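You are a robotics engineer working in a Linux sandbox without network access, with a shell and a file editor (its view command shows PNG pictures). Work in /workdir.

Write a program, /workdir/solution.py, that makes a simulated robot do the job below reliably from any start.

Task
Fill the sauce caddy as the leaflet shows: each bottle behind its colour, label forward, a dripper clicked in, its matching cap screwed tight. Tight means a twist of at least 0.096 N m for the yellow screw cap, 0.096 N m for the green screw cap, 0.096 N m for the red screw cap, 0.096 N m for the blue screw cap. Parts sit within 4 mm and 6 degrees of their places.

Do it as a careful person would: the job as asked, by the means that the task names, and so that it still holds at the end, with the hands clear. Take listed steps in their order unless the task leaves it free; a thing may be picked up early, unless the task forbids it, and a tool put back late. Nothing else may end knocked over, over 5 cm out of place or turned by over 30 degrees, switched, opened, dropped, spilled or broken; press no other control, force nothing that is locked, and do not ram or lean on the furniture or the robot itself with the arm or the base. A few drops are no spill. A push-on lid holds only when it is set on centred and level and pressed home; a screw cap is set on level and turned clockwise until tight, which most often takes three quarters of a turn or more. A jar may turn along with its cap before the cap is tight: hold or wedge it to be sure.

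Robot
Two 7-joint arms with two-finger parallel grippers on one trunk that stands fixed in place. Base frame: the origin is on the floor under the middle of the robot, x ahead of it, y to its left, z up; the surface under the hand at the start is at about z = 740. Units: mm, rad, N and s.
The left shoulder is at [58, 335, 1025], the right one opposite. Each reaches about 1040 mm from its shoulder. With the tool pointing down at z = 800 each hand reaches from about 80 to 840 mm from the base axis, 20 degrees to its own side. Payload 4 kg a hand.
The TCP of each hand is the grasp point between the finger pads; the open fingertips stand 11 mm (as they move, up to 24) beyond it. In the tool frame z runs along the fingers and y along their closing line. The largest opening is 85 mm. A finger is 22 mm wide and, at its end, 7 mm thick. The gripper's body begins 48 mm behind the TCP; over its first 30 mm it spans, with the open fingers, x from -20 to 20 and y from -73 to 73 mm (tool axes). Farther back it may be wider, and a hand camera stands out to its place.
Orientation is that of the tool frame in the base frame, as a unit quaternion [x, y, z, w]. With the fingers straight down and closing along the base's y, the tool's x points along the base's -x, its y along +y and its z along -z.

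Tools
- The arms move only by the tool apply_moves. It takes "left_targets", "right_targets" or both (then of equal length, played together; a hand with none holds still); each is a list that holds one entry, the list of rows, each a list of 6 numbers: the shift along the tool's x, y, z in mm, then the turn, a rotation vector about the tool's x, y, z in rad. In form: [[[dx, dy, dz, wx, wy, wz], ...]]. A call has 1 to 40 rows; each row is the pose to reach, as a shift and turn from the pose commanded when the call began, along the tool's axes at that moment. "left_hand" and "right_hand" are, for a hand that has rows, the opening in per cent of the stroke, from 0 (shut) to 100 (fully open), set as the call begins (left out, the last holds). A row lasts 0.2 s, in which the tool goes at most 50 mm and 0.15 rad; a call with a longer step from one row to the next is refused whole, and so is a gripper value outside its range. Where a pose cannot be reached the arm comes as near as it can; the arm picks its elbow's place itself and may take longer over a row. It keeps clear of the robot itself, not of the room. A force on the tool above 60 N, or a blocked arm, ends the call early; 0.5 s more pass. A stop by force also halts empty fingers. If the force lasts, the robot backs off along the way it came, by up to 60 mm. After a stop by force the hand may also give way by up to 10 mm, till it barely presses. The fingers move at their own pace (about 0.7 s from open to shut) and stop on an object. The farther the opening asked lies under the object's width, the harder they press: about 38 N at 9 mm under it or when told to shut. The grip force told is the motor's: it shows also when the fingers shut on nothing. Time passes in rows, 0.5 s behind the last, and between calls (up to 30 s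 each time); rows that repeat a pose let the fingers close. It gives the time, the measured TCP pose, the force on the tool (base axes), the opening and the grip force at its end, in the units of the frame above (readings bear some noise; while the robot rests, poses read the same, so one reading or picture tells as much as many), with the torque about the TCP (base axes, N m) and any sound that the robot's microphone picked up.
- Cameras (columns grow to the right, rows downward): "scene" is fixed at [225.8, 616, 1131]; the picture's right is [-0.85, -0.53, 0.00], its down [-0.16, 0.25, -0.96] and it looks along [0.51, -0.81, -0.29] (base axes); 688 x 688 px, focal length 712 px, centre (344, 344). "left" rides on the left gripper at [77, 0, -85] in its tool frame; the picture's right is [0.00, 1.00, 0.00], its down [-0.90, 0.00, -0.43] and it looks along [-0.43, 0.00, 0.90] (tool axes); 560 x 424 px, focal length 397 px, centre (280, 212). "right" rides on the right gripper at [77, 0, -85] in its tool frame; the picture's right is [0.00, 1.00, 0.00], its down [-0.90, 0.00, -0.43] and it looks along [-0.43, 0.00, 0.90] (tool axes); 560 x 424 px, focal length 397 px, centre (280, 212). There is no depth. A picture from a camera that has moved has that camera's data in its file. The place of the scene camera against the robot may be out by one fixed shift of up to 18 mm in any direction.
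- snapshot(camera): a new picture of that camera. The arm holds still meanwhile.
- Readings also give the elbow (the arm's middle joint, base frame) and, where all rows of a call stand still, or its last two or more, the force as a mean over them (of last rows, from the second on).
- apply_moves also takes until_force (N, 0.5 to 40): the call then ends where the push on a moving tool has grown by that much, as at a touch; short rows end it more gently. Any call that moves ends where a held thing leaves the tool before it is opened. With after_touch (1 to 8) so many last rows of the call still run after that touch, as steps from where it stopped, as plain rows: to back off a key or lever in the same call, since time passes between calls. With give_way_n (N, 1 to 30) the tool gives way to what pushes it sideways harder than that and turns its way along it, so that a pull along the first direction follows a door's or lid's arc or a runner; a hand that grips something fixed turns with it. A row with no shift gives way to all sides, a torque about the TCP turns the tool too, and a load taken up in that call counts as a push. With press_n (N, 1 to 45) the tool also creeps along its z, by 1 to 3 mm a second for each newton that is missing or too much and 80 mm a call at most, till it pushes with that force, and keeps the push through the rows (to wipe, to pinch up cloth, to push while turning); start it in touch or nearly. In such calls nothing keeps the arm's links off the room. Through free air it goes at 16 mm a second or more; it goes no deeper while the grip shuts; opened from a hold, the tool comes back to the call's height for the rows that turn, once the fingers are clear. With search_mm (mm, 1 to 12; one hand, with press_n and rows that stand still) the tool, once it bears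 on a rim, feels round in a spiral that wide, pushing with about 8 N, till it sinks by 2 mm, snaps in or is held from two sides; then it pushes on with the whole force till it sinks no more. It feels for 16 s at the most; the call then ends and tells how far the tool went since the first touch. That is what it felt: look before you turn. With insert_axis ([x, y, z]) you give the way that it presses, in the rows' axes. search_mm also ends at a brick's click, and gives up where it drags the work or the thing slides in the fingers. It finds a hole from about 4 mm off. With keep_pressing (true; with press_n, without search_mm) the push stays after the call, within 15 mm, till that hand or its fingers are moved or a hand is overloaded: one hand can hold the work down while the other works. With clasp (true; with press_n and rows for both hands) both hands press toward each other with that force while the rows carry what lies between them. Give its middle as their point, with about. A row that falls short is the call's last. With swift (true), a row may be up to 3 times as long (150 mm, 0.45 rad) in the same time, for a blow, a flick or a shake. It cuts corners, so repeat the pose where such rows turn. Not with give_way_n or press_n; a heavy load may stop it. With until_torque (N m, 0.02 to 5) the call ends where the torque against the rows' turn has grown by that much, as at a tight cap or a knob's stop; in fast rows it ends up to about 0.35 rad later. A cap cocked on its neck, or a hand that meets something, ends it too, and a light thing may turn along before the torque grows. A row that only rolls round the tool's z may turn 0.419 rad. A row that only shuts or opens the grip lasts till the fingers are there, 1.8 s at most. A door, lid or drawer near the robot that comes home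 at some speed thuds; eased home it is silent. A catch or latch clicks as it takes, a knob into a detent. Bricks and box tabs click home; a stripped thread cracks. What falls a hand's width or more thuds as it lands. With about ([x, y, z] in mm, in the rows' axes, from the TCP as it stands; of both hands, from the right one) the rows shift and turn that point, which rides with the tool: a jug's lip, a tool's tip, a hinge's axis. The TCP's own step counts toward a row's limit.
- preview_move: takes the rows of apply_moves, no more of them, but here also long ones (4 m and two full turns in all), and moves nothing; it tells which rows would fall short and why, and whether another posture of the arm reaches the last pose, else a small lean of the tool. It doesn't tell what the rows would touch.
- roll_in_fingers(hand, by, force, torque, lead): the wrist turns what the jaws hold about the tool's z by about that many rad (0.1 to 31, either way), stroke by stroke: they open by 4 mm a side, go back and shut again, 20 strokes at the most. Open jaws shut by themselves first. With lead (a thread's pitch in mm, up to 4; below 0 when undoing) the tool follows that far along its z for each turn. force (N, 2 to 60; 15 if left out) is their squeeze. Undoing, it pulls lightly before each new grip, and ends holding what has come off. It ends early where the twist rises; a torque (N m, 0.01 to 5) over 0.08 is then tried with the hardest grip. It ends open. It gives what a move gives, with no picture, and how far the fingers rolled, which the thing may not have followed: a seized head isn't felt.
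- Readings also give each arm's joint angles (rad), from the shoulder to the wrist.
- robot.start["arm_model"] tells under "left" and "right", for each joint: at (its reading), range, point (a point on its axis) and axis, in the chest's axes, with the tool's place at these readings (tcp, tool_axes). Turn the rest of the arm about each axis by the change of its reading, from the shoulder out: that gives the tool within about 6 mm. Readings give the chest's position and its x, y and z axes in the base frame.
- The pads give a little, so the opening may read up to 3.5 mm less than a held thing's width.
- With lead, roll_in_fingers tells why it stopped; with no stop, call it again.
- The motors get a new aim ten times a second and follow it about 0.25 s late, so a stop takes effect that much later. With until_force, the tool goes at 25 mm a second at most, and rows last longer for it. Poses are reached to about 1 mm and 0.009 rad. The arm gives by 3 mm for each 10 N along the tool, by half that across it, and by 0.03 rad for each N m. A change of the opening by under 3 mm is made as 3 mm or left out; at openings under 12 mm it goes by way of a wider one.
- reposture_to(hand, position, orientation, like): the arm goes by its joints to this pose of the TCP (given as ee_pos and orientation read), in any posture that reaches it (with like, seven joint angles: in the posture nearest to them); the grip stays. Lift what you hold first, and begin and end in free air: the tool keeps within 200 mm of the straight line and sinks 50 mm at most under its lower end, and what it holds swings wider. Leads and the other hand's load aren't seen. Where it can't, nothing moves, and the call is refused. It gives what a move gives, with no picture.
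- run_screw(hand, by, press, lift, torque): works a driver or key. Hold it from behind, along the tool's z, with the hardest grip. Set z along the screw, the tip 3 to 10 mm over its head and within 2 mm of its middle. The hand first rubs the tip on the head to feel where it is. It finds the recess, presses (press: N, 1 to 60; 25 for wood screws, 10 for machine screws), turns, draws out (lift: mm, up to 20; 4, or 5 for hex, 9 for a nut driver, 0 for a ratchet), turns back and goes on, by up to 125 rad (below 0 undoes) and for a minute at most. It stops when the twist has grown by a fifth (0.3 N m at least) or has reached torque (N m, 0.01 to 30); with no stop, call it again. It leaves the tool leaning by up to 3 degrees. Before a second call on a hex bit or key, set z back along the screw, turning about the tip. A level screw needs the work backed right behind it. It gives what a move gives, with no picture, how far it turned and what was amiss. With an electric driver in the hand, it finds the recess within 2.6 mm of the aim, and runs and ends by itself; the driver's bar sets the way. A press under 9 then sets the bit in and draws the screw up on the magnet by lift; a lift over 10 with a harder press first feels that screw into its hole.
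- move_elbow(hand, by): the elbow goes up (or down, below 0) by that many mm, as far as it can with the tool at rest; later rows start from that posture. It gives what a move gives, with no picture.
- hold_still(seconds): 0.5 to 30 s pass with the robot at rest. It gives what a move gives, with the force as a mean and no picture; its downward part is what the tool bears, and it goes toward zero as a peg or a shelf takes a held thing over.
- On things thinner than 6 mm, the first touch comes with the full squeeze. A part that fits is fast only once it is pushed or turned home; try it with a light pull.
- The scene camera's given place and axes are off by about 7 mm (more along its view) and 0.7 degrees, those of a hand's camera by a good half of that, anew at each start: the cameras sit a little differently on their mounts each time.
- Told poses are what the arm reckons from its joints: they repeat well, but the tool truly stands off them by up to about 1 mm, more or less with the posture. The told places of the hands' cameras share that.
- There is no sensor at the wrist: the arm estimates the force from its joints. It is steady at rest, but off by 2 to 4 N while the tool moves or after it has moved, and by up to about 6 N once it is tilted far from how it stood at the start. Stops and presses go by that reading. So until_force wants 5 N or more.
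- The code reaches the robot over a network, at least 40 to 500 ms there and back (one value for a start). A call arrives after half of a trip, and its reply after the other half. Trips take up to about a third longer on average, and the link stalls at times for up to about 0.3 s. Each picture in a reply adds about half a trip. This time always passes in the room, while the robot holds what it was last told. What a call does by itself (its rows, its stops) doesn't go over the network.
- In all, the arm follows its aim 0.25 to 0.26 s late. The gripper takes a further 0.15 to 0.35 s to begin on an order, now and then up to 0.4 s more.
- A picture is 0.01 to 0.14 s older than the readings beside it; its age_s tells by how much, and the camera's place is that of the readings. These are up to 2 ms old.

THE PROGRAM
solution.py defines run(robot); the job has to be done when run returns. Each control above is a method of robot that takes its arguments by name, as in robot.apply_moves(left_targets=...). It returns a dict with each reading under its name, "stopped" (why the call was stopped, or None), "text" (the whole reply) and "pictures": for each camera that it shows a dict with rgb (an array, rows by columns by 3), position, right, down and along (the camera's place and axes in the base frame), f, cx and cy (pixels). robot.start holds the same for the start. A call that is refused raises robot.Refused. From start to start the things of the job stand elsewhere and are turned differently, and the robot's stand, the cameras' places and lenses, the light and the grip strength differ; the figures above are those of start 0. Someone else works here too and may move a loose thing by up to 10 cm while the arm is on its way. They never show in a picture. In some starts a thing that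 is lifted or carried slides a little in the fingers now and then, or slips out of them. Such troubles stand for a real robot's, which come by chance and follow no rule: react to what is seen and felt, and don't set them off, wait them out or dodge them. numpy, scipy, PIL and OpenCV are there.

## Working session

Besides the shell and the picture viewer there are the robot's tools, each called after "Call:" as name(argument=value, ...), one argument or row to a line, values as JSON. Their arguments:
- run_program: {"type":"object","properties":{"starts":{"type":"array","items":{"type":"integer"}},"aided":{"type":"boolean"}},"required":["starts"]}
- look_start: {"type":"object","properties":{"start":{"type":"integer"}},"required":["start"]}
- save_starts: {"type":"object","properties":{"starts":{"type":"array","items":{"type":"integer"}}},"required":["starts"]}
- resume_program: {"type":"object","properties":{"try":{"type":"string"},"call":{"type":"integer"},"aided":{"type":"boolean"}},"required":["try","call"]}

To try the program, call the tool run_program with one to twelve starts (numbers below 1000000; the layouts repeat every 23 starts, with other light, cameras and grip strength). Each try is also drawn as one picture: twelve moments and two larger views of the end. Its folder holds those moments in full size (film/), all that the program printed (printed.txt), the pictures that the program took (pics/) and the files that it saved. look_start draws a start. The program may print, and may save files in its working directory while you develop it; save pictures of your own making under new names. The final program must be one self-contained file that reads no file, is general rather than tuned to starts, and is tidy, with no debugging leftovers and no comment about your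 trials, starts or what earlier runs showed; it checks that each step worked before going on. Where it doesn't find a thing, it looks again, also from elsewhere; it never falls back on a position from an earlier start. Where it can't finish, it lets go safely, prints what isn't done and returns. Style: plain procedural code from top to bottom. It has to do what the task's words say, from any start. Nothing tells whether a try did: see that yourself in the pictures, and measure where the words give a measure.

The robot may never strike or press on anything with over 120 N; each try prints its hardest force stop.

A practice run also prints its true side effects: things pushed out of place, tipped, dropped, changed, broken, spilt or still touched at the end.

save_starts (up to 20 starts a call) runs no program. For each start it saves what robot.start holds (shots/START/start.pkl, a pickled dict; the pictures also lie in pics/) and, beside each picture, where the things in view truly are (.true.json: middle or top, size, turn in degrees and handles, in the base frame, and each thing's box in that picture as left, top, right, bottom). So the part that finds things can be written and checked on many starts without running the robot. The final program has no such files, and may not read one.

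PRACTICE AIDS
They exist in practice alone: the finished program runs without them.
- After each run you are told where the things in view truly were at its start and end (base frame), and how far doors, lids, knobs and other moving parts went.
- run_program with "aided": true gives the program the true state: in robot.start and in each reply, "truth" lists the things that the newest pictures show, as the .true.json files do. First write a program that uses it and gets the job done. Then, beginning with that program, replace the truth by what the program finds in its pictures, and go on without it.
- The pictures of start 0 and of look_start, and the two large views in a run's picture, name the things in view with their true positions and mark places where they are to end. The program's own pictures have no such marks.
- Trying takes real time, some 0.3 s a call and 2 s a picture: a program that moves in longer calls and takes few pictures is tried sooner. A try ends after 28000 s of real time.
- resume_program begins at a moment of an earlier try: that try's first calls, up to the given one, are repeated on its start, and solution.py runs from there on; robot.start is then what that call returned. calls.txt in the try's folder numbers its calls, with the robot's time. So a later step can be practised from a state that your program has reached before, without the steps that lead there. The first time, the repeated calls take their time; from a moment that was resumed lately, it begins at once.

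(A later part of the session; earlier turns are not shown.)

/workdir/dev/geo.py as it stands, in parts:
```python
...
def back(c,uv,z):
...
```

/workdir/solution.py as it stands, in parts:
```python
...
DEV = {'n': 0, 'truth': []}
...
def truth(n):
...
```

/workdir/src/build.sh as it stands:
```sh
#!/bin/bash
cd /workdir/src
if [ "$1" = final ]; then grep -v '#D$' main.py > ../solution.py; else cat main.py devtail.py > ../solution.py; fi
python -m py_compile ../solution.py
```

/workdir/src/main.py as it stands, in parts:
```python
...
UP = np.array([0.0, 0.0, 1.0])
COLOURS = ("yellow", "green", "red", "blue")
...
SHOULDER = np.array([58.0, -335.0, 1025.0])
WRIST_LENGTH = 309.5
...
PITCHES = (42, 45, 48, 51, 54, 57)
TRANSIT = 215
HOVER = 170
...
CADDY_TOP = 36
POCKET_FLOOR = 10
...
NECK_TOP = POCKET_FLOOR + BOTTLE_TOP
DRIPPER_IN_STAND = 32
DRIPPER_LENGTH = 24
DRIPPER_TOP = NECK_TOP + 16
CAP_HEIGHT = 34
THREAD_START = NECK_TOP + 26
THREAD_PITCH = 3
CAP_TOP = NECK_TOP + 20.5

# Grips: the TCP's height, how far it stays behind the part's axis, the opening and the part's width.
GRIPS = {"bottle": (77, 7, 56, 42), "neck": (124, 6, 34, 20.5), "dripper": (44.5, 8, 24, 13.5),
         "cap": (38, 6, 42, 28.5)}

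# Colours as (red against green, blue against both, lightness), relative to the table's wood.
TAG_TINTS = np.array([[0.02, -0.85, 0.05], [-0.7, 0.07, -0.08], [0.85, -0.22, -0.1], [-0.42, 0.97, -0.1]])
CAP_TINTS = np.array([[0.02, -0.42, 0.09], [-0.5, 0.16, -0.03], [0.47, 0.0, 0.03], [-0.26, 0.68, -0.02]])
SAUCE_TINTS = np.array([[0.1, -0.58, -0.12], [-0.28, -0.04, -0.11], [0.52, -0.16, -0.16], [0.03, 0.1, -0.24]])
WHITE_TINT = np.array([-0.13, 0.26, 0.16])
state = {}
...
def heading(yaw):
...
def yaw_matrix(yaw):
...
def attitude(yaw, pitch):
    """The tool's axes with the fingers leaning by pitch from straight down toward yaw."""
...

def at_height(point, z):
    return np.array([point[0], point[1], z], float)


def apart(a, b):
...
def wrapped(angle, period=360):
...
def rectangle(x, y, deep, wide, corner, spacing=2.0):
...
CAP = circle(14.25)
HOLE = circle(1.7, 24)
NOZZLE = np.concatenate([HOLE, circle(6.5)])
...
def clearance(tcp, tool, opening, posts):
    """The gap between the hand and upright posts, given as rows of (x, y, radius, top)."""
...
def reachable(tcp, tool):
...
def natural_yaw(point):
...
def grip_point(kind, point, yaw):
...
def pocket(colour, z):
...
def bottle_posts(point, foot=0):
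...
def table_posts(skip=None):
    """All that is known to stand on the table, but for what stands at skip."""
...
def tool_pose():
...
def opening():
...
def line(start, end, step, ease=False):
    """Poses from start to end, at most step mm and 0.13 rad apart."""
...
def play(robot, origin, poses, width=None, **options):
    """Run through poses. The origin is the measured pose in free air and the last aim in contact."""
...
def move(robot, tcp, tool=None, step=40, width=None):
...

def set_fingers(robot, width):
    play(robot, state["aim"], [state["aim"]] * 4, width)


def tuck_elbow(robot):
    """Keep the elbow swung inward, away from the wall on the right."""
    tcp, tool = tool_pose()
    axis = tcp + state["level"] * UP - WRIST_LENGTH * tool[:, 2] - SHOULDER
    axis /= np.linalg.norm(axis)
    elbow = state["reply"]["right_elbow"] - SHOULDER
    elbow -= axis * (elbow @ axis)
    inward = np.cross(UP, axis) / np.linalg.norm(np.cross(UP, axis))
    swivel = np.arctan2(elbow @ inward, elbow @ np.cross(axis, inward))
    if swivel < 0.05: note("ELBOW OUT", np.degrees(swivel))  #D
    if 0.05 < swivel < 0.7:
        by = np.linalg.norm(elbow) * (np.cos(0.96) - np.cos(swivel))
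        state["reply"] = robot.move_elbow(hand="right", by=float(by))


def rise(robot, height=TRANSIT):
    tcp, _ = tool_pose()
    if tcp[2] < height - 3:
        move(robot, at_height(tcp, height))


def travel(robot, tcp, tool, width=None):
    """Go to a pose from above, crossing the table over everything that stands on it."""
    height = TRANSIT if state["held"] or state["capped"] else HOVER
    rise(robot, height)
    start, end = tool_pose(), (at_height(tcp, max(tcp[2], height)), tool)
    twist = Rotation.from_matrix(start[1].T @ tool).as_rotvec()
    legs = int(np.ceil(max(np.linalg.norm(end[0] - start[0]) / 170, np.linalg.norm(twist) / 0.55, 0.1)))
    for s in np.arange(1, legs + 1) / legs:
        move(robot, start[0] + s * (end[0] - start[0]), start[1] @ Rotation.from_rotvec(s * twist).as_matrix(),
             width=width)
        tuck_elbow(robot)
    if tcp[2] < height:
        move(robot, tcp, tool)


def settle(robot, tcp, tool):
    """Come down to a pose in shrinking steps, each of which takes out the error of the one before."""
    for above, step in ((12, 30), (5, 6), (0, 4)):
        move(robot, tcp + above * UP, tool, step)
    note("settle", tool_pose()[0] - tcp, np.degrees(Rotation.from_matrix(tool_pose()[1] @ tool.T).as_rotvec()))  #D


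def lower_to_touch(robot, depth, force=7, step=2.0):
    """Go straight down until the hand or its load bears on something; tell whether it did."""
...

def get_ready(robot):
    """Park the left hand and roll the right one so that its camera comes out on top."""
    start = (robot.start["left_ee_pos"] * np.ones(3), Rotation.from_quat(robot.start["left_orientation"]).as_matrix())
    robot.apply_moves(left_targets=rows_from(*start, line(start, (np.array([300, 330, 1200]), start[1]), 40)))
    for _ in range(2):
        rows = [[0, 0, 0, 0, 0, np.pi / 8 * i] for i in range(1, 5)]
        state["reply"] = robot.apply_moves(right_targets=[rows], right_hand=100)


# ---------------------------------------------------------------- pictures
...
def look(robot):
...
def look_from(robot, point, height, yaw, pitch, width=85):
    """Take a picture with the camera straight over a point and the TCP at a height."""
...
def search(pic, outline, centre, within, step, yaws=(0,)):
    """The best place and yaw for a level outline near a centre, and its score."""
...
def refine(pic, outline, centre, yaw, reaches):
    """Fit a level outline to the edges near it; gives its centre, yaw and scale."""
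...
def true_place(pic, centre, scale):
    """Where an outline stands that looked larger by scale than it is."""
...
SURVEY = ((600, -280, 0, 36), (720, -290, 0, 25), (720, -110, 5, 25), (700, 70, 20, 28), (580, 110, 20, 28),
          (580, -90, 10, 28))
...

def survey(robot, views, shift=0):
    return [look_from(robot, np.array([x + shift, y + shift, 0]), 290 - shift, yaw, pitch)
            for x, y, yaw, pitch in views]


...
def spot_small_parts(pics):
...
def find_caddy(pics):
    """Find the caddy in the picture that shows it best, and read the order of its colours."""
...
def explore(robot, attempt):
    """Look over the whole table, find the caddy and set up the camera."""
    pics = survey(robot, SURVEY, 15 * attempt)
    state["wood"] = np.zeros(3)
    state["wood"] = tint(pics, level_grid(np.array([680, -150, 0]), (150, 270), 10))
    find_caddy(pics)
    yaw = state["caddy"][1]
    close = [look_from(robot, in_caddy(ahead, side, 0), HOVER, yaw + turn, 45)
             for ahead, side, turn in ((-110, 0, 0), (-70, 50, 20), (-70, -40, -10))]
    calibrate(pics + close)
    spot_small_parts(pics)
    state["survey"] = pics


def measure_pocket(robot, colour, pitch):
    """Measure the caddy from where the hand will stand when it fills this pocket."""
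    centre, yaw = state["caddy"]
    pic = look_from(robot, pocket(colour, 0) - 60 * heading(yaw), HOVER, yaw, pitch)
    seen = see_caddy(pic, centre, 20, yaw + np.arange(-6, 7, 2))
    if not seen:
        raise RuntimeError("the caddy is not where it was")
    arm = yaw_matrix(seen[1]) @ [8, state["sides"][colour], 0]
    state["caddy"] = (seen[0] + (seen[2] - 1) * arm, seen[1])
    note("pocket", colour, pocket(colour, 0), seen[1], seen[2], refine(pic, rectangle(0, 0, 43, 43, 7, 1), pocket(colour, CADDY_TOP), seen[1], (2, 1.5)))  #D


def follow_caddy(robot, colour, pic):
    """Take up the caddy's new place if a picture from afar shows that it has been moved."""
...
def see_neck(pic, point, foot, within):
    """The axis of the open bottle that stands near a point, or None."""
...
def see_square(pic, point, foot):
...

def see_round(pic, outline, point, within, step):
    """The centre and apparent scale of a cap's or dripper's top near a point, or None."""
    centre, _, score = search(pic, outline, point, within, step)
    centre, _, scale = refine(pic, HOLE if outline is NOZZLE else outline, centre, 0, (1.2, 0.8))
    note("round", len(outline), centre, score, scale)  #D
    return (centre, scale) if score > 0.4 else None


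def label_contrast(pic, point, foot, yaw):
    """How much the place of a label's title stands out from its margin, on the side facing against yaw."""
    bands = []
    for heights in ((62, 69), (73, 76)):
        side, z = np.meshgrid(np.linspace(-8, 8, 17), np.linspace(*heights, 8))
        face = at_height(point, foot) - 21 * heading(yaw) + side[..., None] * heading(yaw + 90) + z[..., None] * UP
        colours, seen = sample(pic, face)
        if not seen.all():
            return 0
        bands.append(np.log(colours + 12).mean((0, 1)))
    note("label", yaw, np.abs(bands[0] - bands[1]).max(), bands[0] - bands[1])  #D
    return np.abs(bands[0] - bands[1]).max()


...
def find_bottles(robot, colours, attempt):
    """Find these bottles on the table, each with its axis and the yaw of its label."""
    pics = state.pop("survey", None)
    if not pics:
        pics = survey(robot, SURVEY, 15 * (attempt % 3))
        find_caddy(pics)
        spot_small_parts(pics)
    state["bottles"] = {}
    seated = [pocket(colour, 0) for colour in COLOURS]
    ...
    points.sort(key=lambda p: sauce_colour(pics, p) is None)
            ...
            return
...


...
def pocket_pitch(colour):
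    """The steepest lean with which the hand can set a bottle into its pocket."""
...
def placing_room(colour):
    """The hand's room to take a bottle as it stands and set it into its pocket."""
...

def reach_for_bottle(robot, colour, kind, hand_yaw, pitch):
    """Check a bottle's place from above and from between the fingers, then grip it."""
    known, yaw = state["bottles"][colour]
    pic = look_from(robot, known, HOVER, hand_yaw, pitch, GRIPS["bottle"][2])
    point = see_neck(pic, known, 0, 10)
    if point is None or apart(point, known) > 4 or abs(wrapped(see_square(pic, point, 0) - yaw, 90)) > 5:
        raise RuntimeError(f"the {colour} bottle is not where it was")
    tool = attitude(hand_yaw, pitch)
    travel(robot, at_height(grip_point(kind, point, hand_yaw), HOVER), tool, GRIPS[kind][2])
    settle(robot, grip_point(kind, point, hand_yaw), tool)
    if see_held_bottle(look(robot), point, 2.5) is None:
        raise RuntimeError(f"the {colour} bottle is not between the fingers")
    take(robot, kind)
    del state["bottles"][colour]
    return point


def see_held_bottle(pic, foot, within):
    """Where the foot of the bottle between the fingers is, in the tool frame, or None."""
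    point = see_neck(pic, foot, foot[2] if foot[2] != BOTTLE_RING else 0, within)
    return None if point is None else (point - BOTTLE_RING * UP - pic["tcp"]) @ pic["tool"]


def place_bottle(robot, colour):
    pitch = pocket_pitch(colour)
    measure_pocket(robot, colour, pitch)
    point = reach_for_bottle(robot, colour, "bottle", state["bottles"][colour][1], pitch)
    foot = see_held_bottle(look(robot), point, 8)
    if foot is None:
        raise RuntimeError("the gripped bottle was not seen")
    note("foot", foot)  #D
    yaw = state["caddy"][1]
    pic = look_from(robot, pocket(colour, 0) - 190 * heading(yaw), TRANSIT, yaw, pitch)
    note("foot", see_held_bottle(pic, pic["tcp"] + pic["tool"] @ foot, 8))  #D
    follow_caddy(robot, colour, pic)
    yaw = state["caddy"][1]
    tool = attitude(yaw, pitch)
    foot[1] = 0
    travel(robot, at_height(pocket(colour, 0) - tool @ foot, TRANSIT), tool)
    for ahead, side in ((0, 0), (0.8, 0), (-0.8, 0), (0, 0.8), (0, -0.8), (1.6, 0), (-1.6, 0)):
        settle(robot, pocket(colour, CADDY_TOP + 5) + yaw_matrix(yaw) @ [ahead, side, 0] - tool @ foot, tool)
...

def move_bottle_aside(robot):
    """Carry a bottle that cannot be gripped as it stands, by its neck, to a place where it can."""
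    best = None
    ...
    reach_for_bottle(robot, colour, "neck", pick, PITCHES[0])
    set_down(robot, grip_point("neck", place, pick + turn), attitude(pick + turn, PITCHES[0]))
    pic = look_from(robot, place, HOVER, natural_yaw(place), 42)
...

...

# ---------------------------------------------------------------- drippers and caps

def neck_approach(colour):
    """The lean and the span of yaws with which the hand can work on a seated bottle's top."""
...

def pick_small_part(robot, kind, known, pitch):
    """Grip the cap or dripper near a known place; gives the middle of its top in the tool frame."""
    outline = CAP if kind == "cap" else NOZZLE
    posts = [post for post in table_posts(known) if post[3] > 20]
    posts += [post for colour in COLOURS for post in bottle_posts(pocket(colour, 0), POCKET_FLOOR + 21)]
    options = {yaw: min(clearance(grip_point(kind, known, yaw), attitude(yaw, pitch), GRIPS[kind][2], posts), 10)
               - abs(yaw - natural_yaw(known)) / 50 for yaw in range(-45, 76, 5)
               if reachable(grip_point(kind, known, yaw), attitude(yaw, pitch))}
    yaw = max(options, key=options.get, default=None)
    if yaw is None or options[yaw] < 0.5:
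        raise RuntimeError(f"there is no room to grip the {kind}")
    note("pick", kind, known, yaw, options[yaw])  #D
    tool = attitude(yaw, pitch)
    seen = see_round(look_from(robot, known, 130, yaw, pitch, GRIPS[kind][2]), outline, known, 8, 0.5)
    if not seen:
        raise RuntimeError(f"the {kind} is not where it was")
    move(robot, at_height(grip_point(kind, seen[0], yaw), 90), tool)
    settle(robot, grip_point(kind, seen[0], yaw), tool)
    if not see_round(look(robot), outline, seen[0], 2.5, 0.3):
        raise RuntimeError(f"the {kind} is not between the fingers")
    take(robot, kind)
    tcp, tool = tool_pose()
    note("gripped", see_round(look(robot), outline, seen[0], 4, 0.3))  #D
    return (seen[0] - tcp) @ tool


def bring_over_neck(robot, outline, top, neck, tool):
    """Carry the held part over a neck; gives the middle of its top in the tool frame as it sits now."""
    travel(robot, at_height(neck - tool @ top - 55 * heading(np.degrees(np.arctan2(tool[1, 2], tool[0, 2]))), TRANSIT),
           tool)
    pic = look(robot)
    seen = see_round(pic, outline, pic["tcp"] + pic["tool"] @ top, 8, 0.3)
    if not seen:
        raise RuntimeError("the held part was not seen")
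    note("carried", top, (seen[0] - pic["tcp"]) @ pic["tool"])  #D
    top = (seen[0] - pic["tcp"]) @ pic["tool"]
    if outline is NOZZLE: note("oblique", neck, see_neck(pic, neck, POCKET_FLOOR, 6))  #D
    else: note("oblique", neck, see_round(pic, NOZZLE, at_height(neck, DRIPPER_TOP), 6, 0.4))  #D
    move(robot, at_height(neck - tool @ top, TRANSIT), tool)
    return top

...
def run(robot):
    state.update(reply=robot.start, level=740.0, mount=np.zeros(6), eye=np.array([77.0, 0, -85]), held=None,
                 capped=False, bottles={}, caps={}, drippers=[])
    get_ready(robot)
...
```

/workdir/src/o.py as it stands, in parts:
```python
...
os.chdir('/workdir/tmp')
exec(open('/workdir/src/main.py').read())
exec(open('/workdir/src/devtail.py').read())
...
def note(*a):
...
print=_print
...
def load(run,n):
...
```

View /workdir/tmp/a.png

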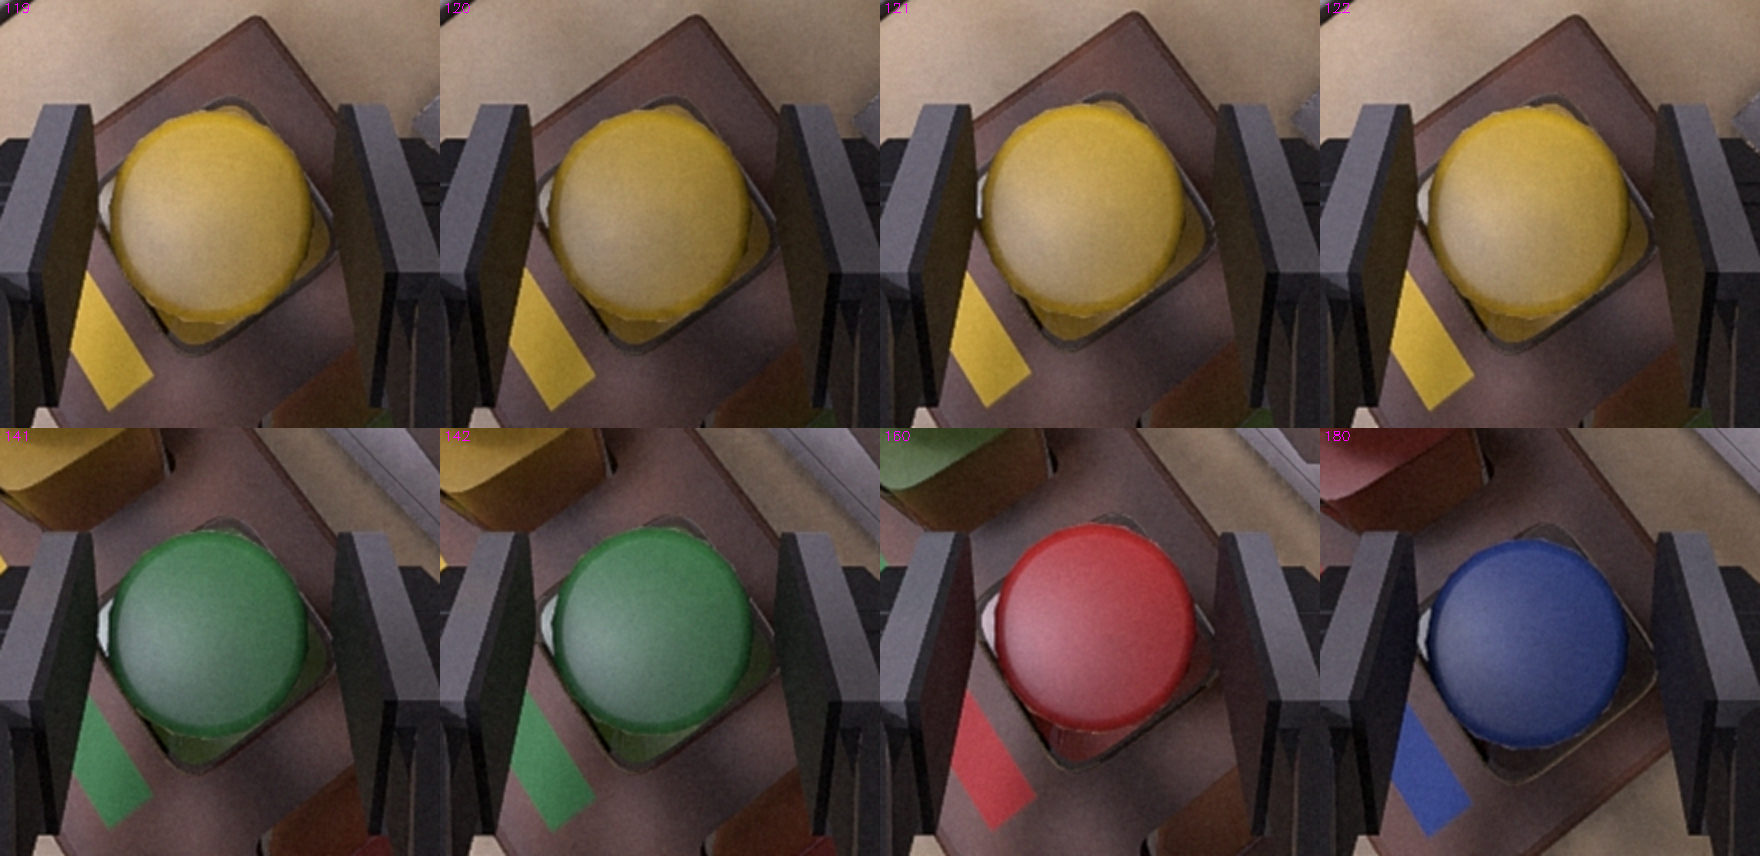

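```bash
cd /workdir; cp src/main.py src/main_v1.py; cat > tmp/ed.py <<'E'
import re
s=open('/workdir/src/main.py').read()
def sub(a,b):
    global s
    assert s.count(a)==1,(s.count(a),a)
    s=s.replace(a,b)
def cut(a,b,new):
    """replace from the start of a up to the start of b"""
    global s
    i=s.index(a);j=s.index(b,i) if b else len(s)
    s=s[:i]+new+s[j:]

sub('''CAP_TOP = NECK_TOP + 20.5
''','''CAP_TOP = NECK_TOP + 20.5
THREAD_TURN = 730
TIGHT = 0.096
''')
sub('''         "cap": (38, 6, 42, 28.5)}
''','''         "cap": (38, 6, 42, 28.5)}
SCREW_GRIP = 22.5

# Where to try, ahead and to the left of the aim, while a part bears on the rim of its seat.
NUDGES = ((0, 0), (-1, 0), (1, 0), (0, 1), (0, -1), (-2, 0), (2, 0), (-3, 0), (3, 0))
''')
sub('''def at_height(point, z):''','''def yaw_of(tool):
    return np.degrees(np.arctan2(tool[1, 2], tool[0, 2]))


def at_height(point, z):''')
cut('def set_fingers','def rise','''def set_fingers(robot, width):
    play(robot, state["aim"], [state["aim"]], width)


def tuck_elbow(robot, goal=55):
    """Keep the elbow swung inward, away from the wall on the right; if it is outward, keep it high."""
    tcp, tool = tool_pose()
    axis = tcp + state["level"] * UP - WRIST_LENGTH * tool[:, 2] - SHOULDER
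    axis /= np.linalg.norm(axis)
    elbow = state["reply"]["right_elbow"] - SHOULDER
    elbow -= axis * (elbow @ axis)
    inward = np.cross(UP, axis) / np.linalg.norm(np.cross(UP, axis))
    swivel = np.degrees(np.arctan2(elbow @ inward, elbow @ np.cross(axis, inward)))
    if swivel < 15: note("ELBOW OUT", swivel)  #D
    if 3 < swivel < goal - 15 or swivel < -15:
        by = np.linalg.norm(elbow) * (heading(goal if swivel > 0 else 0)[0] - heading(swivel)[0])
        state["reply"] = robot.move_elbow(hand="right", by=float(by))


''')
sub('''        move(robot, at_height(tcp, height))
''','''        move(robot, at_height(tcp, height), step=20 if state["held"] else 40)
''')
sub('state["held"] or state["capped"] else','state["held"] or state["topped"] else')
cut('def settle','def get_ready','''def lower_to_touch(robot, depth, force=7, step=2.5):
    """Go straight down until the hand or its load bears on something; tell whether it did."""
    start = tool_pose()
    poses = line(start, (start[0] - depth * UP, start[1]), max(step, depth / 38))
    return bool(play(robot, start, poses, until_force=force)["stopped"])


def settle(robot, tcp, tool):
    """Come down to a pose from above in shrinking steps, each of which takes out the error of the one before."""
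    drop = tool_pose()[0][2] - tcp[2] - 12
    if drop > 5 and lower_to_touch(robot, drop, 10, 5):
        raise RuntimeError("something was in the hand's way")
    for above, step in ((5, 6), (0, 4)):
        move(robot, tcp + above * UP, tool, step)
    note("settle", tool_pose()[0] - tcp, np.degrees(Rotation.from_matrix(tool_pose()[1] @ tool.T).as_rotvec()))  #D


def lower_into(robot, tcp, tool, above, slack, nudges=NUDGES):
    """Lower the held part until it bears on its seat, with the TCP at most slack too high; tell whether it does."""
    for ahead, side in nudges:
        settle(robot, tcp + yaw_matrix(yaw_of(tool)) @ [ahead, side, above], tool)
        touched = lower_to_touch(robot, above + 16)
        note("into", state["held"]["kind"], ahead, side, touched, tool_pose()[0] - tcp, state["reply"]["right_ft_force"])  #D
        if not touched or tool_pose()[0][2] < tcp[2] - 5:
            raise RuntimeError(f"the {state['held']['kind']} met nothing where its seat should be")
        if tool_pose()[0][2] < tcp[2] + slack:
            return True
    return False


def take(robot, kind):
    set_fingers(robot, 0)
    width = opening()
    if abs(width - GRIPS[kind][3]) > 3.5:
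        set_fingers(robot, GRIPS[kind][2])
        raise RuntimeError(f"the fingers closed to {width} mm instead of on the {kind}")
    state["held"] = {"kind": kind, "from": tool_pose()}


def release(robot, width):
    state["held"] = None
    set_fingers(robot, width)
    move(robot, tool_pose()[0] + 25 * UP, step=15)


def set_down(robot, tcp, tool):
    kind = state["held"]["kind"]
    travel(robot, at_height(tcp, TRANSIT), tool)
    lower_into(robot, tcp, tool, 16, 5 if kind == "dripper" else 20)
    release(robot, GRIPS[kind][2])


def let_go(robot):
    """Put what the hand holds back where it came from, open the fingers and lift the hand clear."""
    try:
        if state["held"]:
            set_down(robot, *state["held"]["from"])
    except (RuntimeError, robot.Refused) as reason:
        print("While putting the part back:", reason)
    try:
        if state["reply"]["right_finger_force"] > 5:
            release(robot, opening() + 9)
        rise(robot)
    except (RuntimeError, robot.Refused) as reason:
        print("While lifting the hand clear:", reason)


''')
sub('''        state["reply"] = robot.apply_moves(right_targets=[rows], right_hand=100)
''','''        state["reply"] = robot.apply_moves(right_targets=[rows], right_hand=100)
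    note(list(state["reply"]))  #D
''')
cut('def see_round','def label_contrast','''def see_round(pic, outline, point, within, step, least=0.4):
    """The centre and apparent scale of a cap's or dripper's top near a point, or None."""
    centre, _, score = search(pic, outline, point, within, step)
    centre, _, scale = refine(pic, HOLE if outline is NOZZLE else outline, centre, 0, (1.2, 0.8))
    note("round", len(outline), centre, score, scale)  #D
    return (centre, scale) if score > least else None


''')
sub('''    pics = state.pop("survey", None)
    if not pics:
        pics = survey(robot, SURVEY, 15 * (attempt % 3))
        find_caddy(pics)
        spot_small_parts(pics)
''','''    pics = state.pop("survey", None) or look_again(robot, attempt)
''')
sub('''def measure_pocket(''','''def look_again(robot, attempt):
    """Look over the whole table once more, each time from a little elsewhere."""
    pics = survey(robot, SURVEY, 15 * (attempt % 3))
    find_caddy(pics)
    spot_small_parts(pics)
    return pics


def measure_pocket(''')
sub('''    note("pocket", colour, pocket(colour, 0), seen[1], seen[2], refine(pic, rectangle(0, 0, 43, 43, 7, 1), pocket(colour, CADDY_TOP), seen[1], (2, 1.5)))  #D''','''    note("pocket", colour, pocket(colour, 0), seen[1], seen[2])  #D''')
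cut('def reach_for_bottle','def move_bottle_aside','''def reach_for_bottle(robot, colour, kind, hand_yaw, pitch):
    """Check a bottle's place from above and from between the fingers, then grip it."""
    known, yaw = state["bottles"][colour]
    pic = look_from(robot, known, HOVER, hand_yaw, pitch, GRIPS["bottle"][2])
    point = see_neck(pic, known, 0, 10)
    if point is None or apart(point, known) > 4 or abs(wrapped(see_square(pic, point, 0) - yaw, 90)) > 5:
        raise RuntimeError(f"the {colour} bottle is not where it was")
    tool = attitude(hand_yaw, pitch)
    travel(robot, at_height(grip_point(kind, point, hand_yaw), HOVER), tool, GRIPS[kind][2])
    settle(robot, grip_point(kind, point, hand_yaw), tool)
    if see_neck(look(robot), point, 0, 2.5) is None:
        raise RuntimeError(f"the {colour} bottle is not between the fingers")
    take(robot, kind)
    del state["bottles"][colour]
    return point


def stand_bottle(robot, colour, place, yaw, tcp, tool):
    """Stand the held bottle on the table and note where it came to rest."""
    set_down(robot, tcp, tool)
    pic = look_from(robot, place, HOVER, natural_yaw(place), PITCHES[0])
    point = see_neck(pic, place, 0, 20)
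    if point is None:
        raise RuntimeError(f"the {colour} bottle is not where it was set down")
    state["bottles"][colour] = (point, yaw + wrapped(see_square(pic, point, 0) - yaw, 90))


def seated_neck(robot, colour, yaw, pitch):
    """The axis of the bottle in a pocket, seen from straight above."""
    point = pocket(colour, 0)
    neck = see_neck(look_from(robot, point, HOVER + 10, yaw, pitch, 56), point, POCKET_FLOOR, 6)
    if neck is None:
        raise RuntimeError(f"the {colour} bottle was not seen in its pocket")
    note("seated", colour, neck - point)  #D
    return neck


def place_bottle(robot, colour):
    """Carry a bottle into its pocket. If it has shifted in the fingers and won't go in, stand it back."""
    pitch = pocket_pitch(colour)
    measure_pocket(robot, colour, pitch)
    label = state["bottles"][colour][1]
    point = reach_for_bottle(robot, colour, "bottle", label, pitch)
    pic = look(robot)
    neck = see_neck(pic, point, 0, 8)
    if neck is None:
        raise RuntimeError("the gripped bottle was not seen")
    foot = (at_height(neck, 0) - pic["tcp"]) @ pic["tool"] * [1, 0, 1]
    note("foot", foot)  #D
    yaw = state["caddy"][1]
    follow_caddy(robot, colour, look_from(robot, pocket(colour, 0) - 190 * heading(yaw), TRANSIT, yaw, pitch))
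    note("carried", truth(colour + " sauce"), truth(colour + " bottle"), tool_pose()[0])  #D
    tool = attitude(state["caddy"][1], pitch)
    seat = pocket(colour, POCKET_FLOOR) - tool @ foot
    travel(robot, at_height(seat, TRANSIT), tool)
    if not lower_into(robot, seat, tool, CADDY_TOP - POCKET_FLOOR + 5, 20, NUDGES[:5]):
        print(f"The {colour} bottle did not go into its pocket; taking it anew.")
        look(robot)  #D
        stand_bottle(robot, colour, point, label, *state["held"]["from"])
        return
    if tool_pose()[0][2] > seat[2] + 3:
        lower_to_touch(robot, 35, 12)
        note("pushed", tool_pose()[0] - seat)  #D
    release(robot, 50)
    state["stage"][colour] = "bottle in"
    seated_neck(robot, colour, state["caddy"][1], pitch)


def neck_room(point, yaw, posts):
    tcp, tool = grip_point("neck", point, yaw), attitude(yaw, PITCHES[0])
    if not (reachable(tcp, tool) and reachable(at_height(tcp, TRANSIT), tool)):
        return -99
    return clearance(tcp, tool, GRIPS["neck"][2], posts) - 4


''')
cut('''    set_down(robot, grip_point("neck", place''','# ---------------------------------------------------------------- drippers','''    stand_bottle(robot, colour, place, yaw + turn, grip_point("neck", place, pick + turn),
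                 attitude(pick + turn, PITCHES[0]))


def seat_bottles(robot):
    """Seat the bottles one by one, always the one next that leaves the hand the most room."""
    failures = 0
    for _ in range(30):
        todo = [colour for colour in COLOURS if state["stage"][colour] == "loose"]
        if not todo or failures > 9:
            return
        try:
            if not state["bottles"]:
                find_bottles(robot, todo, failures)
            room = {colour: placing_room(colour) for colour in state["bottles"]}
            note("room", room)  #D
            colour = max(room, key=room.get)
            if room[colour] < 0:
                move_bottle_aside(robot)
            else:
                place_bottle(robot, colour)
        except (RuntimeError, robot.Refused) as reason:
            print("Trying again:", reason)
            failures += 1
            let_go(robot)
            state["bottles"] = {}


''')
cut('def pick_small_part',None,'''def pick_small_part(robot, kind, known, pitch):
    """Grip the cap or dripper near a known place; gives the middle of its top in the tool frame, and its scale."""
    outline = CAP if kind == "cap" else NOZZLE
    posts = [post for post in table_posts(known) if post[3] > 20]
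    posts += [post for colour in COLOURS for post in bottle_posts(pocket(colour, 0), POCKET_FLOOR + 21)]
    options = {yaw: min(clearance(grip_point(kind, known, yaw), attitude(yaw, pitch), GRIPS[kind][2], posts), 10)
               - abs(yaw - natural_yaw(known)) / 50 for yaw in range(-45, 76, 5)
               if reachable(grip_point(kind, known, yaw), attitude(yaw, pitch))}
    yaw = max(options, key=options.get, default=None)
    if yaw is None or options[yaw] < 0.5:
        raise RuntimeError(f"there is no room to grip the {kind}")
    note("pick", kind, known, yaw, options[yaw])  #D
    tool = attitude(yaw, pitch)
    seen = see_round(look_from(robot, known, 130, yaw, pitch, GRIPS[kind][2]), outline, known, 10, 0.5)
    if not seen:
        raise RuntimeError(f"the {kind} is not where it was")
    move(robot, at_height(grip_point(kind, seen[0], yaw), 90), tool)
    settle(robot, grip_point(kind, seen[0], yaw), tool)
    if not see_round(look(robot), outline, seen[0], 2.5, 0.3):
        raise RuntimeError(f"the {kind} is not between the fingers")
    take(robot, kind)
    pic = look(robot)
    seen = see_round(pic, outline, seen[0], 4, 0.3, 0.3)
    if not seen:
        raise RuntimeError(f"the gripped {kind} was not seen")
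    return (seen[0] - pic["tcp"]) @ pic["tool"], seen[1]


def bring_over(robot, outline, top, scale, goal, tool):
    """Carry the held part's top to a goal; gives the middle of that top in the tool frame as it sits now."""
    travel(robot, at_height(goal - tool @ top, TRANSIT), tool)
    settle(robot, goal - tool @ top, tool)
    pic = look(robot)
    for slide in (0, 3, 6, 9):
        seen = see_round(pic, outline, pic["tcp"] + pic["tool"] @ top - slide * UP, 6, 0.3, 0.35)
        if seen:
            now = (true_place(pic, seen[0], seen[1] / scale) - pic["tcp"]) @ pic["tool"]
            note("carried", len(outline), (tool @ (now - top)) @ yaw_matrix(yaw_of(tool)), [(t["name"], t["centre"], t["tilt"]) for t in DEV["truth"] if t["centre"][2] > 878], pic["tcp"])  #D
            return now
    raise RuntimeError("the held part was not seen")


def reach_for_top(robot, kind, colour, yaw, pitch):
    """Bring the open fingers round the dripper or cap that is on a bottle; gives its top, and that in the tool frame."""
    outline, z, base = (CAP, CAP_TOP + 3, CAP_HEIGHT) if kind == "cap" else (NOZZLE, DRIPPER_TOP, DRIPPER_IN_STAND)
    pic = look_from(robot, pocket(colour, z), HOVER + 20, yaw, pitch, GRIPS[kind][2])
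    seen = see_round(pic, outline, pocket(colour, z), 8, 0.5)
    if not seen:
        raise RuntimeError(f"the {kind} on the {colour} bottle was not seen")
    point, tool = true_place(pic, *seen) if kind == "cap" else seen[0], attitude(yaw, pitch)
    tcp = grip_point(kind, point, yaw) + (point[2] - base) * UP
    move(robot, at_height(tcp, HOVER + 20), tool)
    settle(robot, tcp, tool)
    return point, (point - tcp) @ tool


def press_home(robot, yaw):
    """Push down harder step by step; tell whether a click was heard."""
    start = state["aim"]
    way = -UP - 0.08 * heading(yaw)
    clicked = False
    for depth in range(14, 70, 6):
        reply = play(robot, state["aim"], line(state["aim"], (start[0] + depth * way, start[1]), 3))
        clicked = "heard: snap" in reply["text"] or "heard: click" in reply["text"]
        note("press", depth, tool_pose()[0] - start[0], reply["right_ft_force"], clicked)  #D
        if clicked or np.linalg.norm(reply["right_ft_force"]) > 46:
            break
    play(robot, state["aim"], line(state["aim"], start, 8))
    return clicked


def set_dripper_on(robot, colour, yaw, pitch):
    if not state["drippers"]:
        raise RuntimeError("no dripper was found")
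    tool = attitude(yaw, pitch)
    neck = seated_neck(robot, colour, yaw, pitch)
    known = min(state["drippers"], key=lambda point: apart(point, neck))
    top, scale = pick_small_part(robot, "dripper", known, pitch)
    state["drippers"] = [point for point in state["drippers"] if point is not known]
    top = bring_over(robot, NOZZLE, top, scale, at_height(neck, NECK_TOP + DRIPPER_LENGTH + 9), tool)
    if not lower_into(robot, at_height(neck, DRIPPER_TOP + 1.5) - tool @ top, tool, 11, 3.5):
        raise RuntimeError(f"the dripper did not enter the {colour} bottle")
    state["stage"][colour] = "dripper on"


def fit_dripper(robot, colour):
    pitch, low, high = neck_approach(colour)
    yaw = (low + high) / 2
    if state["stage"][colour] == "dripper on":
        reach_for_top(robot, "dripper", colour, yaw, pitch)
        take(robot, "dripper")
    else:
        set_dripper_on(robot, colour, yaw, pitch)
    state["held"] = None
    clicked = press_home(robot, yaw)
    release(robot, GRIPS["dripper"][2])
    if not clicked:
        raise RuntimeError(f"the dripper did not click into the {colour} bottle")
    state["stage"][colour] = "dripper in"


def set_cap_on(robot, colour, yaw, pitch):
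    """Set a bottle's cap level on its thread; gives the cap's top, and that in the tool frame."""
    if colour not in state["caps"]:
        raise RuntimeError(f"the {colour} cap was not found")
    tool = attitude(yaw, pitch)
    point = pocket(colour, DRIPPER_TOP)
    seen = see_round(look_from(robot, point, HOVER + 15, yaw, pitch, 56), NOZZLE, point, 7, 0.4)
    if not seen:
        raise RuntimeError(f"the dripper of the {colour} bottle was not seen")
    gripped, scale = pick_small_part(robot, "cap", state["caps"][colour], pitch)
    del state["caps"][colour]
    top = bring_over(robot, CAP, gripped, scale, at_height(seen[0], NECK_TOP + CAP_HEIGHT + 12), tool)
    shift = tool @ (top - gripped)
    if np.hypot(*shift[:2]) > 1 or abs(shift[2]) > 2:
        raise RuntimeError(f"the {colour} cap has slid in the fingers and may not be level")
    start = at_height(seen[0], THREAD_START)
    if not lower_into(robot, start - tool @ top, tool, 12, 3.5):
        raise RuntimeError(f"the {colour} cap did not go onto its neck")
    state["held"], state["stage"][colour] = None, "cap on"
    return start, top


def swing(robot, origin, point, top, pitch, yaws):
    """Turn the hand from one yaw to another about an upright axis, with a cap's top at a point on it."""
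    tools = [attitude(yaw, pitch) for yaw in np.linspace(*yaws, int(abs(yaws[1] - yaws[0]) / 7.5) + 2)[1:]]
    play(robot, origin, [(point - tool @ top, tool) for tool in tools])


def twist_felt():
    """The twist against a clockwise turn, in N m, from the torque reading and from how far the wrist gives."""
    lag = Rotation.from_matrix(tool_pose()[1] @ state["aim"][1].T).as_rotvec()[2]
    return (state["reply"]["right_ft_torque"][2] + lag / 0.03) / 2


def screw_cap(robot, colour):
    """Turn a cap stroke by stroke until it is down and the fingers, which limit the twist, slip round it."""
    pitch, low, high = neck_approach(colour)
    if state["stage"][colour] == "cap on":
        point, top = reach_for_top(robot, "cap", colour, high, pitch)
    else:
        point, top = set_cap_on(robot, colour, high, pitch)
    middle, span = (low + high) / 2, high - low
    free_strokes = int(np.ceil(THREAD_TURN / span))
    twists = []
    while True:
        set_fingers(robot, SCREW_GRIP)
        for yaws in ((high, middle), (middle, low)):
            point[2] = max(point[2] - THREAD_PITCH * span / 720, CAP_TOP)
            swing(robot, state["aim"], point - 1.5 * UP, top, pitch, yaws)
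            twists.append(twist_felt())
        note("stroke", len(twists) // 2 * span, np.array(twists[-2:]), tool_pose()[0] + tool_pose()[1] @ top - point, state["reply"]["right_ft_force"], state["reply"]["right_finger_force"])  #D
        set_fingers(robot, GRIPS["cap"][2] - 4)
        rise_in_twist = np.mean(twists[-4:]) - np.mean(twists[:2 * free_strokes - 4])
        strokes = len(twists) // 2
        if strokes > free_strokes + 6 or strokes > free_strokes and rise_in_twist > TIGHT:
            break
        swing(robot, tool_pose(), point, top, pitch, (low, middle))
        tuck_elbow(robot, 70)
        swing(robot, tool_pose(), point, top, pitch, (middle, high))
    pic = look(robot)
    seen = see_round(pic, CAP, point, 4, 0.3)
    note("cap done", colour, strokes, free_strokes, rise_in_twist, true_place(pic, *seen) if seen else None, truth(colour + " screw"))  #D
    move(robot, tool_pose()[0] + 25 * UP, step=15)
    if not seen or true_place(pic, *seen)[2] > CAP_TOP + 2:
        raise RuntimeError(f"the {colour} cap is not screwed down")
    state["stage"][colour] = "cap tight"


# ---------------------------------------------------------------- the job

def try_step(robot, step, colour):
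    """Do one step on one bottle; after a failure, let go, look over the table anew and try again."""
    for attempt in range(6):
        try:
            if attempt:
                look_again(robot, attempt)
            step(robot, colour)
            return
        except (RuntimeError, robot.Refused) as reason:
            print("Trying again:", reason)
            let_go(robot)


def run(robot):
    state.update(reply=robot.start, level=740.0, mount=np.zeros(6), eye=np.array([77.0, 0, -85]), held=None,
                 topped=False, bottles={}, caps={}, drippers=[], stage=dict.fromkeys(COLOURS, "loose"))
    get_ready(robot)
    for attempt in range(4):
        try:
            explore(robot, attempt)
            break
        except (RuntimeError, robot.Refused) as reason:
            print("Looking again:", reason)
    else:
        print("Nothing is done: the caddy could not be found and measured.")
        return
    seat_bottles(robot)
    state.update(topped=True, bottles={})
    for before, step in (("bottle in", fit_dripper), ("dripper in", screw_cap)):
        for colour in COLOURS:
            if state["stage"][colour] == before:
                try_step(robot, step, colour)
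    let_go(robot)
    left = {colour: stage for colour, stage in state["stage"].items() if stage != "cap tight"}
    for colour, stage in left.items():
        print(f"Not done: the {colour} bottle got no further than '{stage}'.")
    if not left:
        print("Done: four bottles are in their pockets, with drippers clicked in and caps tight.")
''')
open('/workdir/src/main.py','w').write(s)
E
python tmp/ed.py && sed -i 's/capped=False/topped=False/' src/o.py && src/build.sh && python -m pyflakes solution.py 2>/dev/null; grep -n 'NEAR_SURVEY\|see_held' src/main.py; python - <<'E'
import json
print([t['name'] for t in json.load(open('/workdir/shots/1/pics/000_scene.true.json'))['things']])
E
```

```text
491:NEAR_SURVEY = ((590, -140, 10, 30), (590, 0, 15, 30), (590, 140, 20, 30))
['sauce caddy', 'yellow-label bottle', 'green-label bottle', 'red-label bottle', 'blue-label bottle', 'white dripper', 'yellow screw cap', 'white dripper', 'green screw cap', 'white dripper', 'red screw cap', 'white dripper', 'blue screw cap', 'dripper stand']
```

```bash
cd /workdir; sed -i '/^NEAR_SURVEY/d' src/main.py; sed -i 's/truth(colour + " sauce"), truth(colour + " bottle")/truth(colour + "-label")/' src/main.py; python - <<'E'
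s=open('/workdir/src/main.py').read()
a='''def survey(robot, views, shift=0):
    return [look_from(robot, np.array([x + shift, y + shift, 0]), 290 - shift, yaw, pitch)
            for x, y, yaw, pitch in views]
'''
b='''def survey(robot, attempt):
    shift = 15 * (attempt % 3)
    return [look_from(robot, np.array([x + shift, y + shift, 0]), 290 - shift, yaw, pitch)
            for x, y, yaw, pitch in SURVEY]
'''
assert a in s
s=s.replace(a,b).replace('survey(robot, SURVEY, 15 * attempt)','survey(robot, attempt)').replace('survey(robot, SURVEY, 15 * (attempt % 3))','survey(robot, attempt)')
open('/workdir/src/main.py','w').write(s)
E
src/build.sh; grep -n 'survey(' src/main.py
```

```text
493:def survey(robot, attempt):
607:    pics = survey(robot, attempt)
621:    pics = survey(robot, attempt)
```

Call:
run_program(
  starts=[2,3],
  aided=true,
)

```text
start 2: the program ran to its end; ended at 1195 s after 773 calls; force stops 0; side effects: none; picture: runs/015_start2/film.png
truly, at the start (base frame, mm): sauce caddy middle [782.0, 1.0, 758.0], turned -93.0 degrees; yellow-label bottle middle [736.0, -321.0, 798.0], turned -120.0 degrees; green-label bottle middle [571.0, -146.0, 798.0], turned -106.0 degrees; red-label bottle middle [697.0, -201.0, 798.0], turned -54.0 degrees; blue-label bottle middle [608.0, -220.0, 798.0], turned -103.0 degrees; white dripper middle [649.0, 151.0, 760.0], turned 12.0 degrees; yellow screw cap middle [582.0, 43.0, 757.0], turned -21.0 degrees; white dripper middle [659.0, 104.0, 760.0], turned 12.0 degrees; green screw cap middle [659.0, -85.0, 757.0], turned -22.0 degrees; white dripper middle [669.0, 57.0, 760.0], turned 12.0 degrees; red screw cap middle [583.0, 152.0, 757.0], turned 28.0 degrees; white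 dripper middle [679.0, 10.0, 760.0], turned 12.0 degrees; blue screw cap middle [555.0, -26.0, 757.0], turned 14.0 degrees; dripper stand middle [664.0, 80.0, 748.0], turned -78.0 degrees
truly, at the end (base frame, mm): sauce caddy middle [782.0, 1.0, 758.0], turned -93.0 degrees; yellow-label bottle middle [796.0, 102.0, 808.0], turned -95.0 degrees; green-label bottle middle [792.0, 35.0, 808.0], turned -96.0 degrees; red-label bottle middle [788.0, -33.0, 808.0], turned -96.0 degrees; blue-label bottle middle [784.0, -101.0, 808.0], turned -96.0 degrees; white dripper middle [784.0, -101.0, 870.0], turned -4.0 degrees; yellow screw cap middle [796.0, 102.0, 869.0], turned -2.0 degrees; white dripper middle [788.0, -33.0, 870.0], turned 0.0 degrees; green screw cap middle [792.0, 35.0, 869.0], turned 8.0 degrees; white dripper middle [796.0, 102.0, 870.0], turned 5.0 degrees; red screw cap middle [788.0, -33.0, 869.0], turned 46.0 degrees; white dripper middle [792.0, 35.0, 870.0], turned 5.0 degrees; blue screw cap middle [784.0, -101.0, 869.0], turned 42.0 degrees; sauce caddy leaflet middle [990.0, -148.0, 873.0], turned -91.0 degrees; dripper stand middle [664.0, 80.0, 748.0], turned -78.0 degrees
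Trying again: the cap is not between the fingers
Done: four bottles are in their pockets, with drippers clicked in and caps tight.
calls 773 pics 94 clock 1194.8 real 1307

start 3: the program ran to its end; ended at 1384 s after 797 calls; force stops 0; side effects: none; picture: runs/015_start3/film.png
truly, at the start (base frame, mm): sauce caddy middle [772.0, 29.0, 758.0], turned -94.0 degrees; yellow-label bottle middle [762.0, -267.0, 798.0], turned -73.0 degrees; green-label bottle middle [628.0, -156.0, 798.0], turned -59.0 degrees; red-label bottle middle [709.0, -184.0, 798.0], turned -109.0 degrees; blue-label bottle middle [609.0, -315.0, 798.0], turned -129.0 degrees; white dripper middle [637.0, 163.0, 760.0], turned 2.0 degrees; yellow screw cap middle [635.0, -41.0, 757.0], turned -12.0 degrees; white dripper middle [639.0, 115.0, 760.0], turned 2.0 degrees; green screw cap middle [635.0, -94.0, 757.0], turned 15.0 degrees; white dripper middle [641.0, 67.0, 760.0], turned 2.0 degrees; red screw cap middle [582.0, 172.0, 757.0], turned -20.0 degrees; white dripper middle [644.0, 19.0, 760.0], turned 2.0 degrees; blue screw cap middle [559.0, -46.0, 757.0], turned -7.0 degrees; dripper stand middle [640.0, 91.0, 748.0], turned -88.0 degrees
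truly, at the end (base frame, mm): sauce caddy middle [772.0, 29.0, 758.0], turned -94.0 degrees; yellow-label bottle middle [787.0, 130.0, 808.0], turned -96.0 degrees; green-label bottle middle [783.0, 63.0, 808.0], turned -96.0 degrees; red-label bottle middle [778.0, -5.0, 808.0], turned -96.0 degrees; blue-label bottle middle [774.0, -73.0, 808.0], turned -96.0 degrees; white dripper middle [774.0, -73.0, 870.0], turned -9.0 degrees; yellow screw cap middle [787.0, 130.0, 869.0], turned -33.0 degrees; white dripper middle [787.0, 130.0, 870.0], turned 0.0 degrees; green screw cap middle [783.0, 63.0, 869.0], turned 47.0 degrees; white dripper middle [783.0, 63.0, 870.0], turned -7.0 degrees; red screw cap middle [778.0, -5.0, 869.0], turned -3.0 degrees; white dripper middle [778.0, -5.0, 870.0], turned -5.0 degrees; blue screw cap middle [774.0, -73.0, 869.0], turned 19.0 degrees; sauce caddy leaflet middle [993.0, -92.0, 873.0], turned -93.0 degrees; dripper stand middle [640.0, 91.0, 748.0], turned -88.0 degrees
Trying again: the green cap has slid in the fingers and may not be level
Done: four bottles are in their pockets, with drippers clicked in and caps tight.
calls 797 pics 96 clock 1384.3 real 1458
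```

```bash
cd /workdir; cat > src/sum.sh <<'E'
#!/bin/bash
# short digest of a run's notes
for r in "$@"; do echo "== $r"; grep -E 'PRINT|ELBOW|aside|room|into|pushed|carried|cap done|calibrate|seated|True$|EXTRA' /workdir/runs/$r/notes.txt | grep -v 'heard: snap' | cut -c1-${W:-170}; done
E
chmod +x src/sum.sh; W=230 src/sum.sh 015_start2; sed -n 1p runs/015_start2/notes.txt | cut -c1-700
```

```text
== 015_start2
27/8 calibrate 9 [-1.99 -2.65 -3.09] [-0.02  0.55  0.18] [782.41   0.29  36.46  -3.44] 0.252 0.093
46/16 room green:18.994 yellow:5.546 red:-2.189 blue:-12.799
64/21 carried (((607.000 44.000 936.000) -94.000 0)) [601.6   44.3  215.44]
70/21 into bottle 0 0 True [-0.03  0.06  0.29] (-1.300 -0.900 0.500)
75/22 seated green [ -0.22  -0.16 119.  ]
75/22 room yellow:5.546 red:-2.189 blue:16.101
89/27 carried (((598.000 -92.000 934.000) -94.000 0)) [593.5  -92.1  214.34]
95/27 into bottle 0 0 True [ 0.63  0.08 -0.02] (0.200 1.600 0.700)
100/28 seated blue [  0.69  -0.21 119.  ]
100/28 room yellow:5.546 red:21.206
117/33 carried (((604.000 -25.000 936.000) -94.000 1)) [597.6  -25.1  215.34]
123/33 into bottle 0 0 True [-0.14  0.23  0.26] (-0.300 0.500 0.500)
128/34 seated red [  0.39  -0.29 119.  ]
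128/34 room yellow:76.876
146/39 carried (((611.000 112.000 936.000) -93.000 0)) [605.3  112.2  214.34]
152/39 into bottle 0 0 True [ 0.11  0.1  -0.2 ] (-0.600 2.000 1.500)
157/40 seated yellow [ -0.3   -0.46 119.  ]
161/41 seated yellow [ -0.38   0.12 119.  ]
178/45 carried 72 [0.14 0.92 0.82] ((white dripper (796.000 103.000 886.000) 0)) [789.3   98.5  170.34]
181/45 into dripper 0 0 True [-0.21  0.49  0.62] (-0.600 0.800 0.700)
185/45 press 32 [-0.3  0.3 -3.2] (-3.900 0.100 27.100) True
192/46 seated green [ -0.1    0.01 119.  ]
209/50 carried 72 [-0.37 -0.67 -0.24] ((white dripper (792.000 34.000 888.000) 0)) [785.8   32.3  172.94]
212/50 into dripper 0 0 True [-0.06 -0.21 -0.41] (-0.200 0.300 2.100)
214/50 press 20 [-0.3 -0.3 -1.6] (-1.300 0.300 19.900) True
221/51 seated red [  0.3   -0.01 119.  ]
240/55 carried 72 [ 0.14  0.1  -0.23] ((white dripper (789.000 -35.000 887.000) 0)) [782.1  -37.4  171.24]
243/55 into dripper 0 0 True [ 0.07  0.21 -0.22] (-1.200 1.000 2.900)
245/55 press 20 [-0.4  0.  -1.8] (-5.100 0.600 21.800) True
252/56 seated blue [  0.38  -0.16 119.  ]
271/60 carried 72 [-0.19 -0.19  3.88] ((white dripper (784.000 -101.000 887.000) 0)) [ 777.   -103.7   172.04]
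274/60 into dripper 0 0 True [0.05 0.31 3.46] (-0.900 0.400 1.300)
278/60 press 32 [-0.2 -0.1 -3.6] (-6.600 -0.200 32.800) True
306/65 carried 48 [ 0.18  0.66 -0.12] ((yellow screw cap (795.000 103.000 894.000) 1)) [791.5   98.2  175.54]
309/65 into cap 0 0 True [ 0.1  -0.14  0.53] (-0.500 0.800 0.800)
405/66 cap done yellow 14 13 0.384 [796.58 101.83 147.73] (((796.000 103.000 869.000) -2.000 0))
422/69 PRINT Trying again: the cap is not between the fingers
462/80 carried 48 [-0.28  0.38 -0.02] ((green screw cap (791.000 35.000 895.000) 0)) [787.8   31.   175.84]
465/80 into cap 0 0 True [-0.18  0.53  0.72] (-1.700 0.600 0.400)
547/81 cap done green 12 11 0.235 [792.46  33.9  147.81] (((792.000 35.000 869.000) 8.000 0))
574/86 carried 48 [-0.06  0.22  1.07] ((red screw cap (787.000 -34.000 895.000) 1)) [782.9  -38.6  175.84]
577/86 into cap 0 0 True [0.65 0.48 1.78] (-0.300 0.600 1.200)
659/87 cap done red 12 11 0.164 [788.2  -34.1  147.45] (((788.000 -33.000 869.000) 46.000 0))
686/92 carried 48 [ 0.09  0.63 -0.21] ((blue screw cap (783.000 -102.000 894.000) 0)) [ 780.   -106.4   175.54]
689/92 into cap 0 0 True [0.59 0.09 0.89] (-0.500 0.700 2.300)
771/93 cap done blue 12 11 0.338 [ 783.93 -101.82  148.15] (((784.000 -101.000 869.000) 42.000 0))
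773/93 PRINT Done: four bottles are in their pockets, with drippers clicked in and caps tight.
3/-1 (stopped text clock left_ee_pos left_orientation left_ft_force left_ft_torque left_gripper_width left_finger_force left_joint angles left_elbow right_ee_pos right_orientation right_ft_force right_ft_torque right_gripper_width right_finger_force right_joint angles right_elbow right joints allow a turn about the tool's z of chest position chest axes truth pictures)
```

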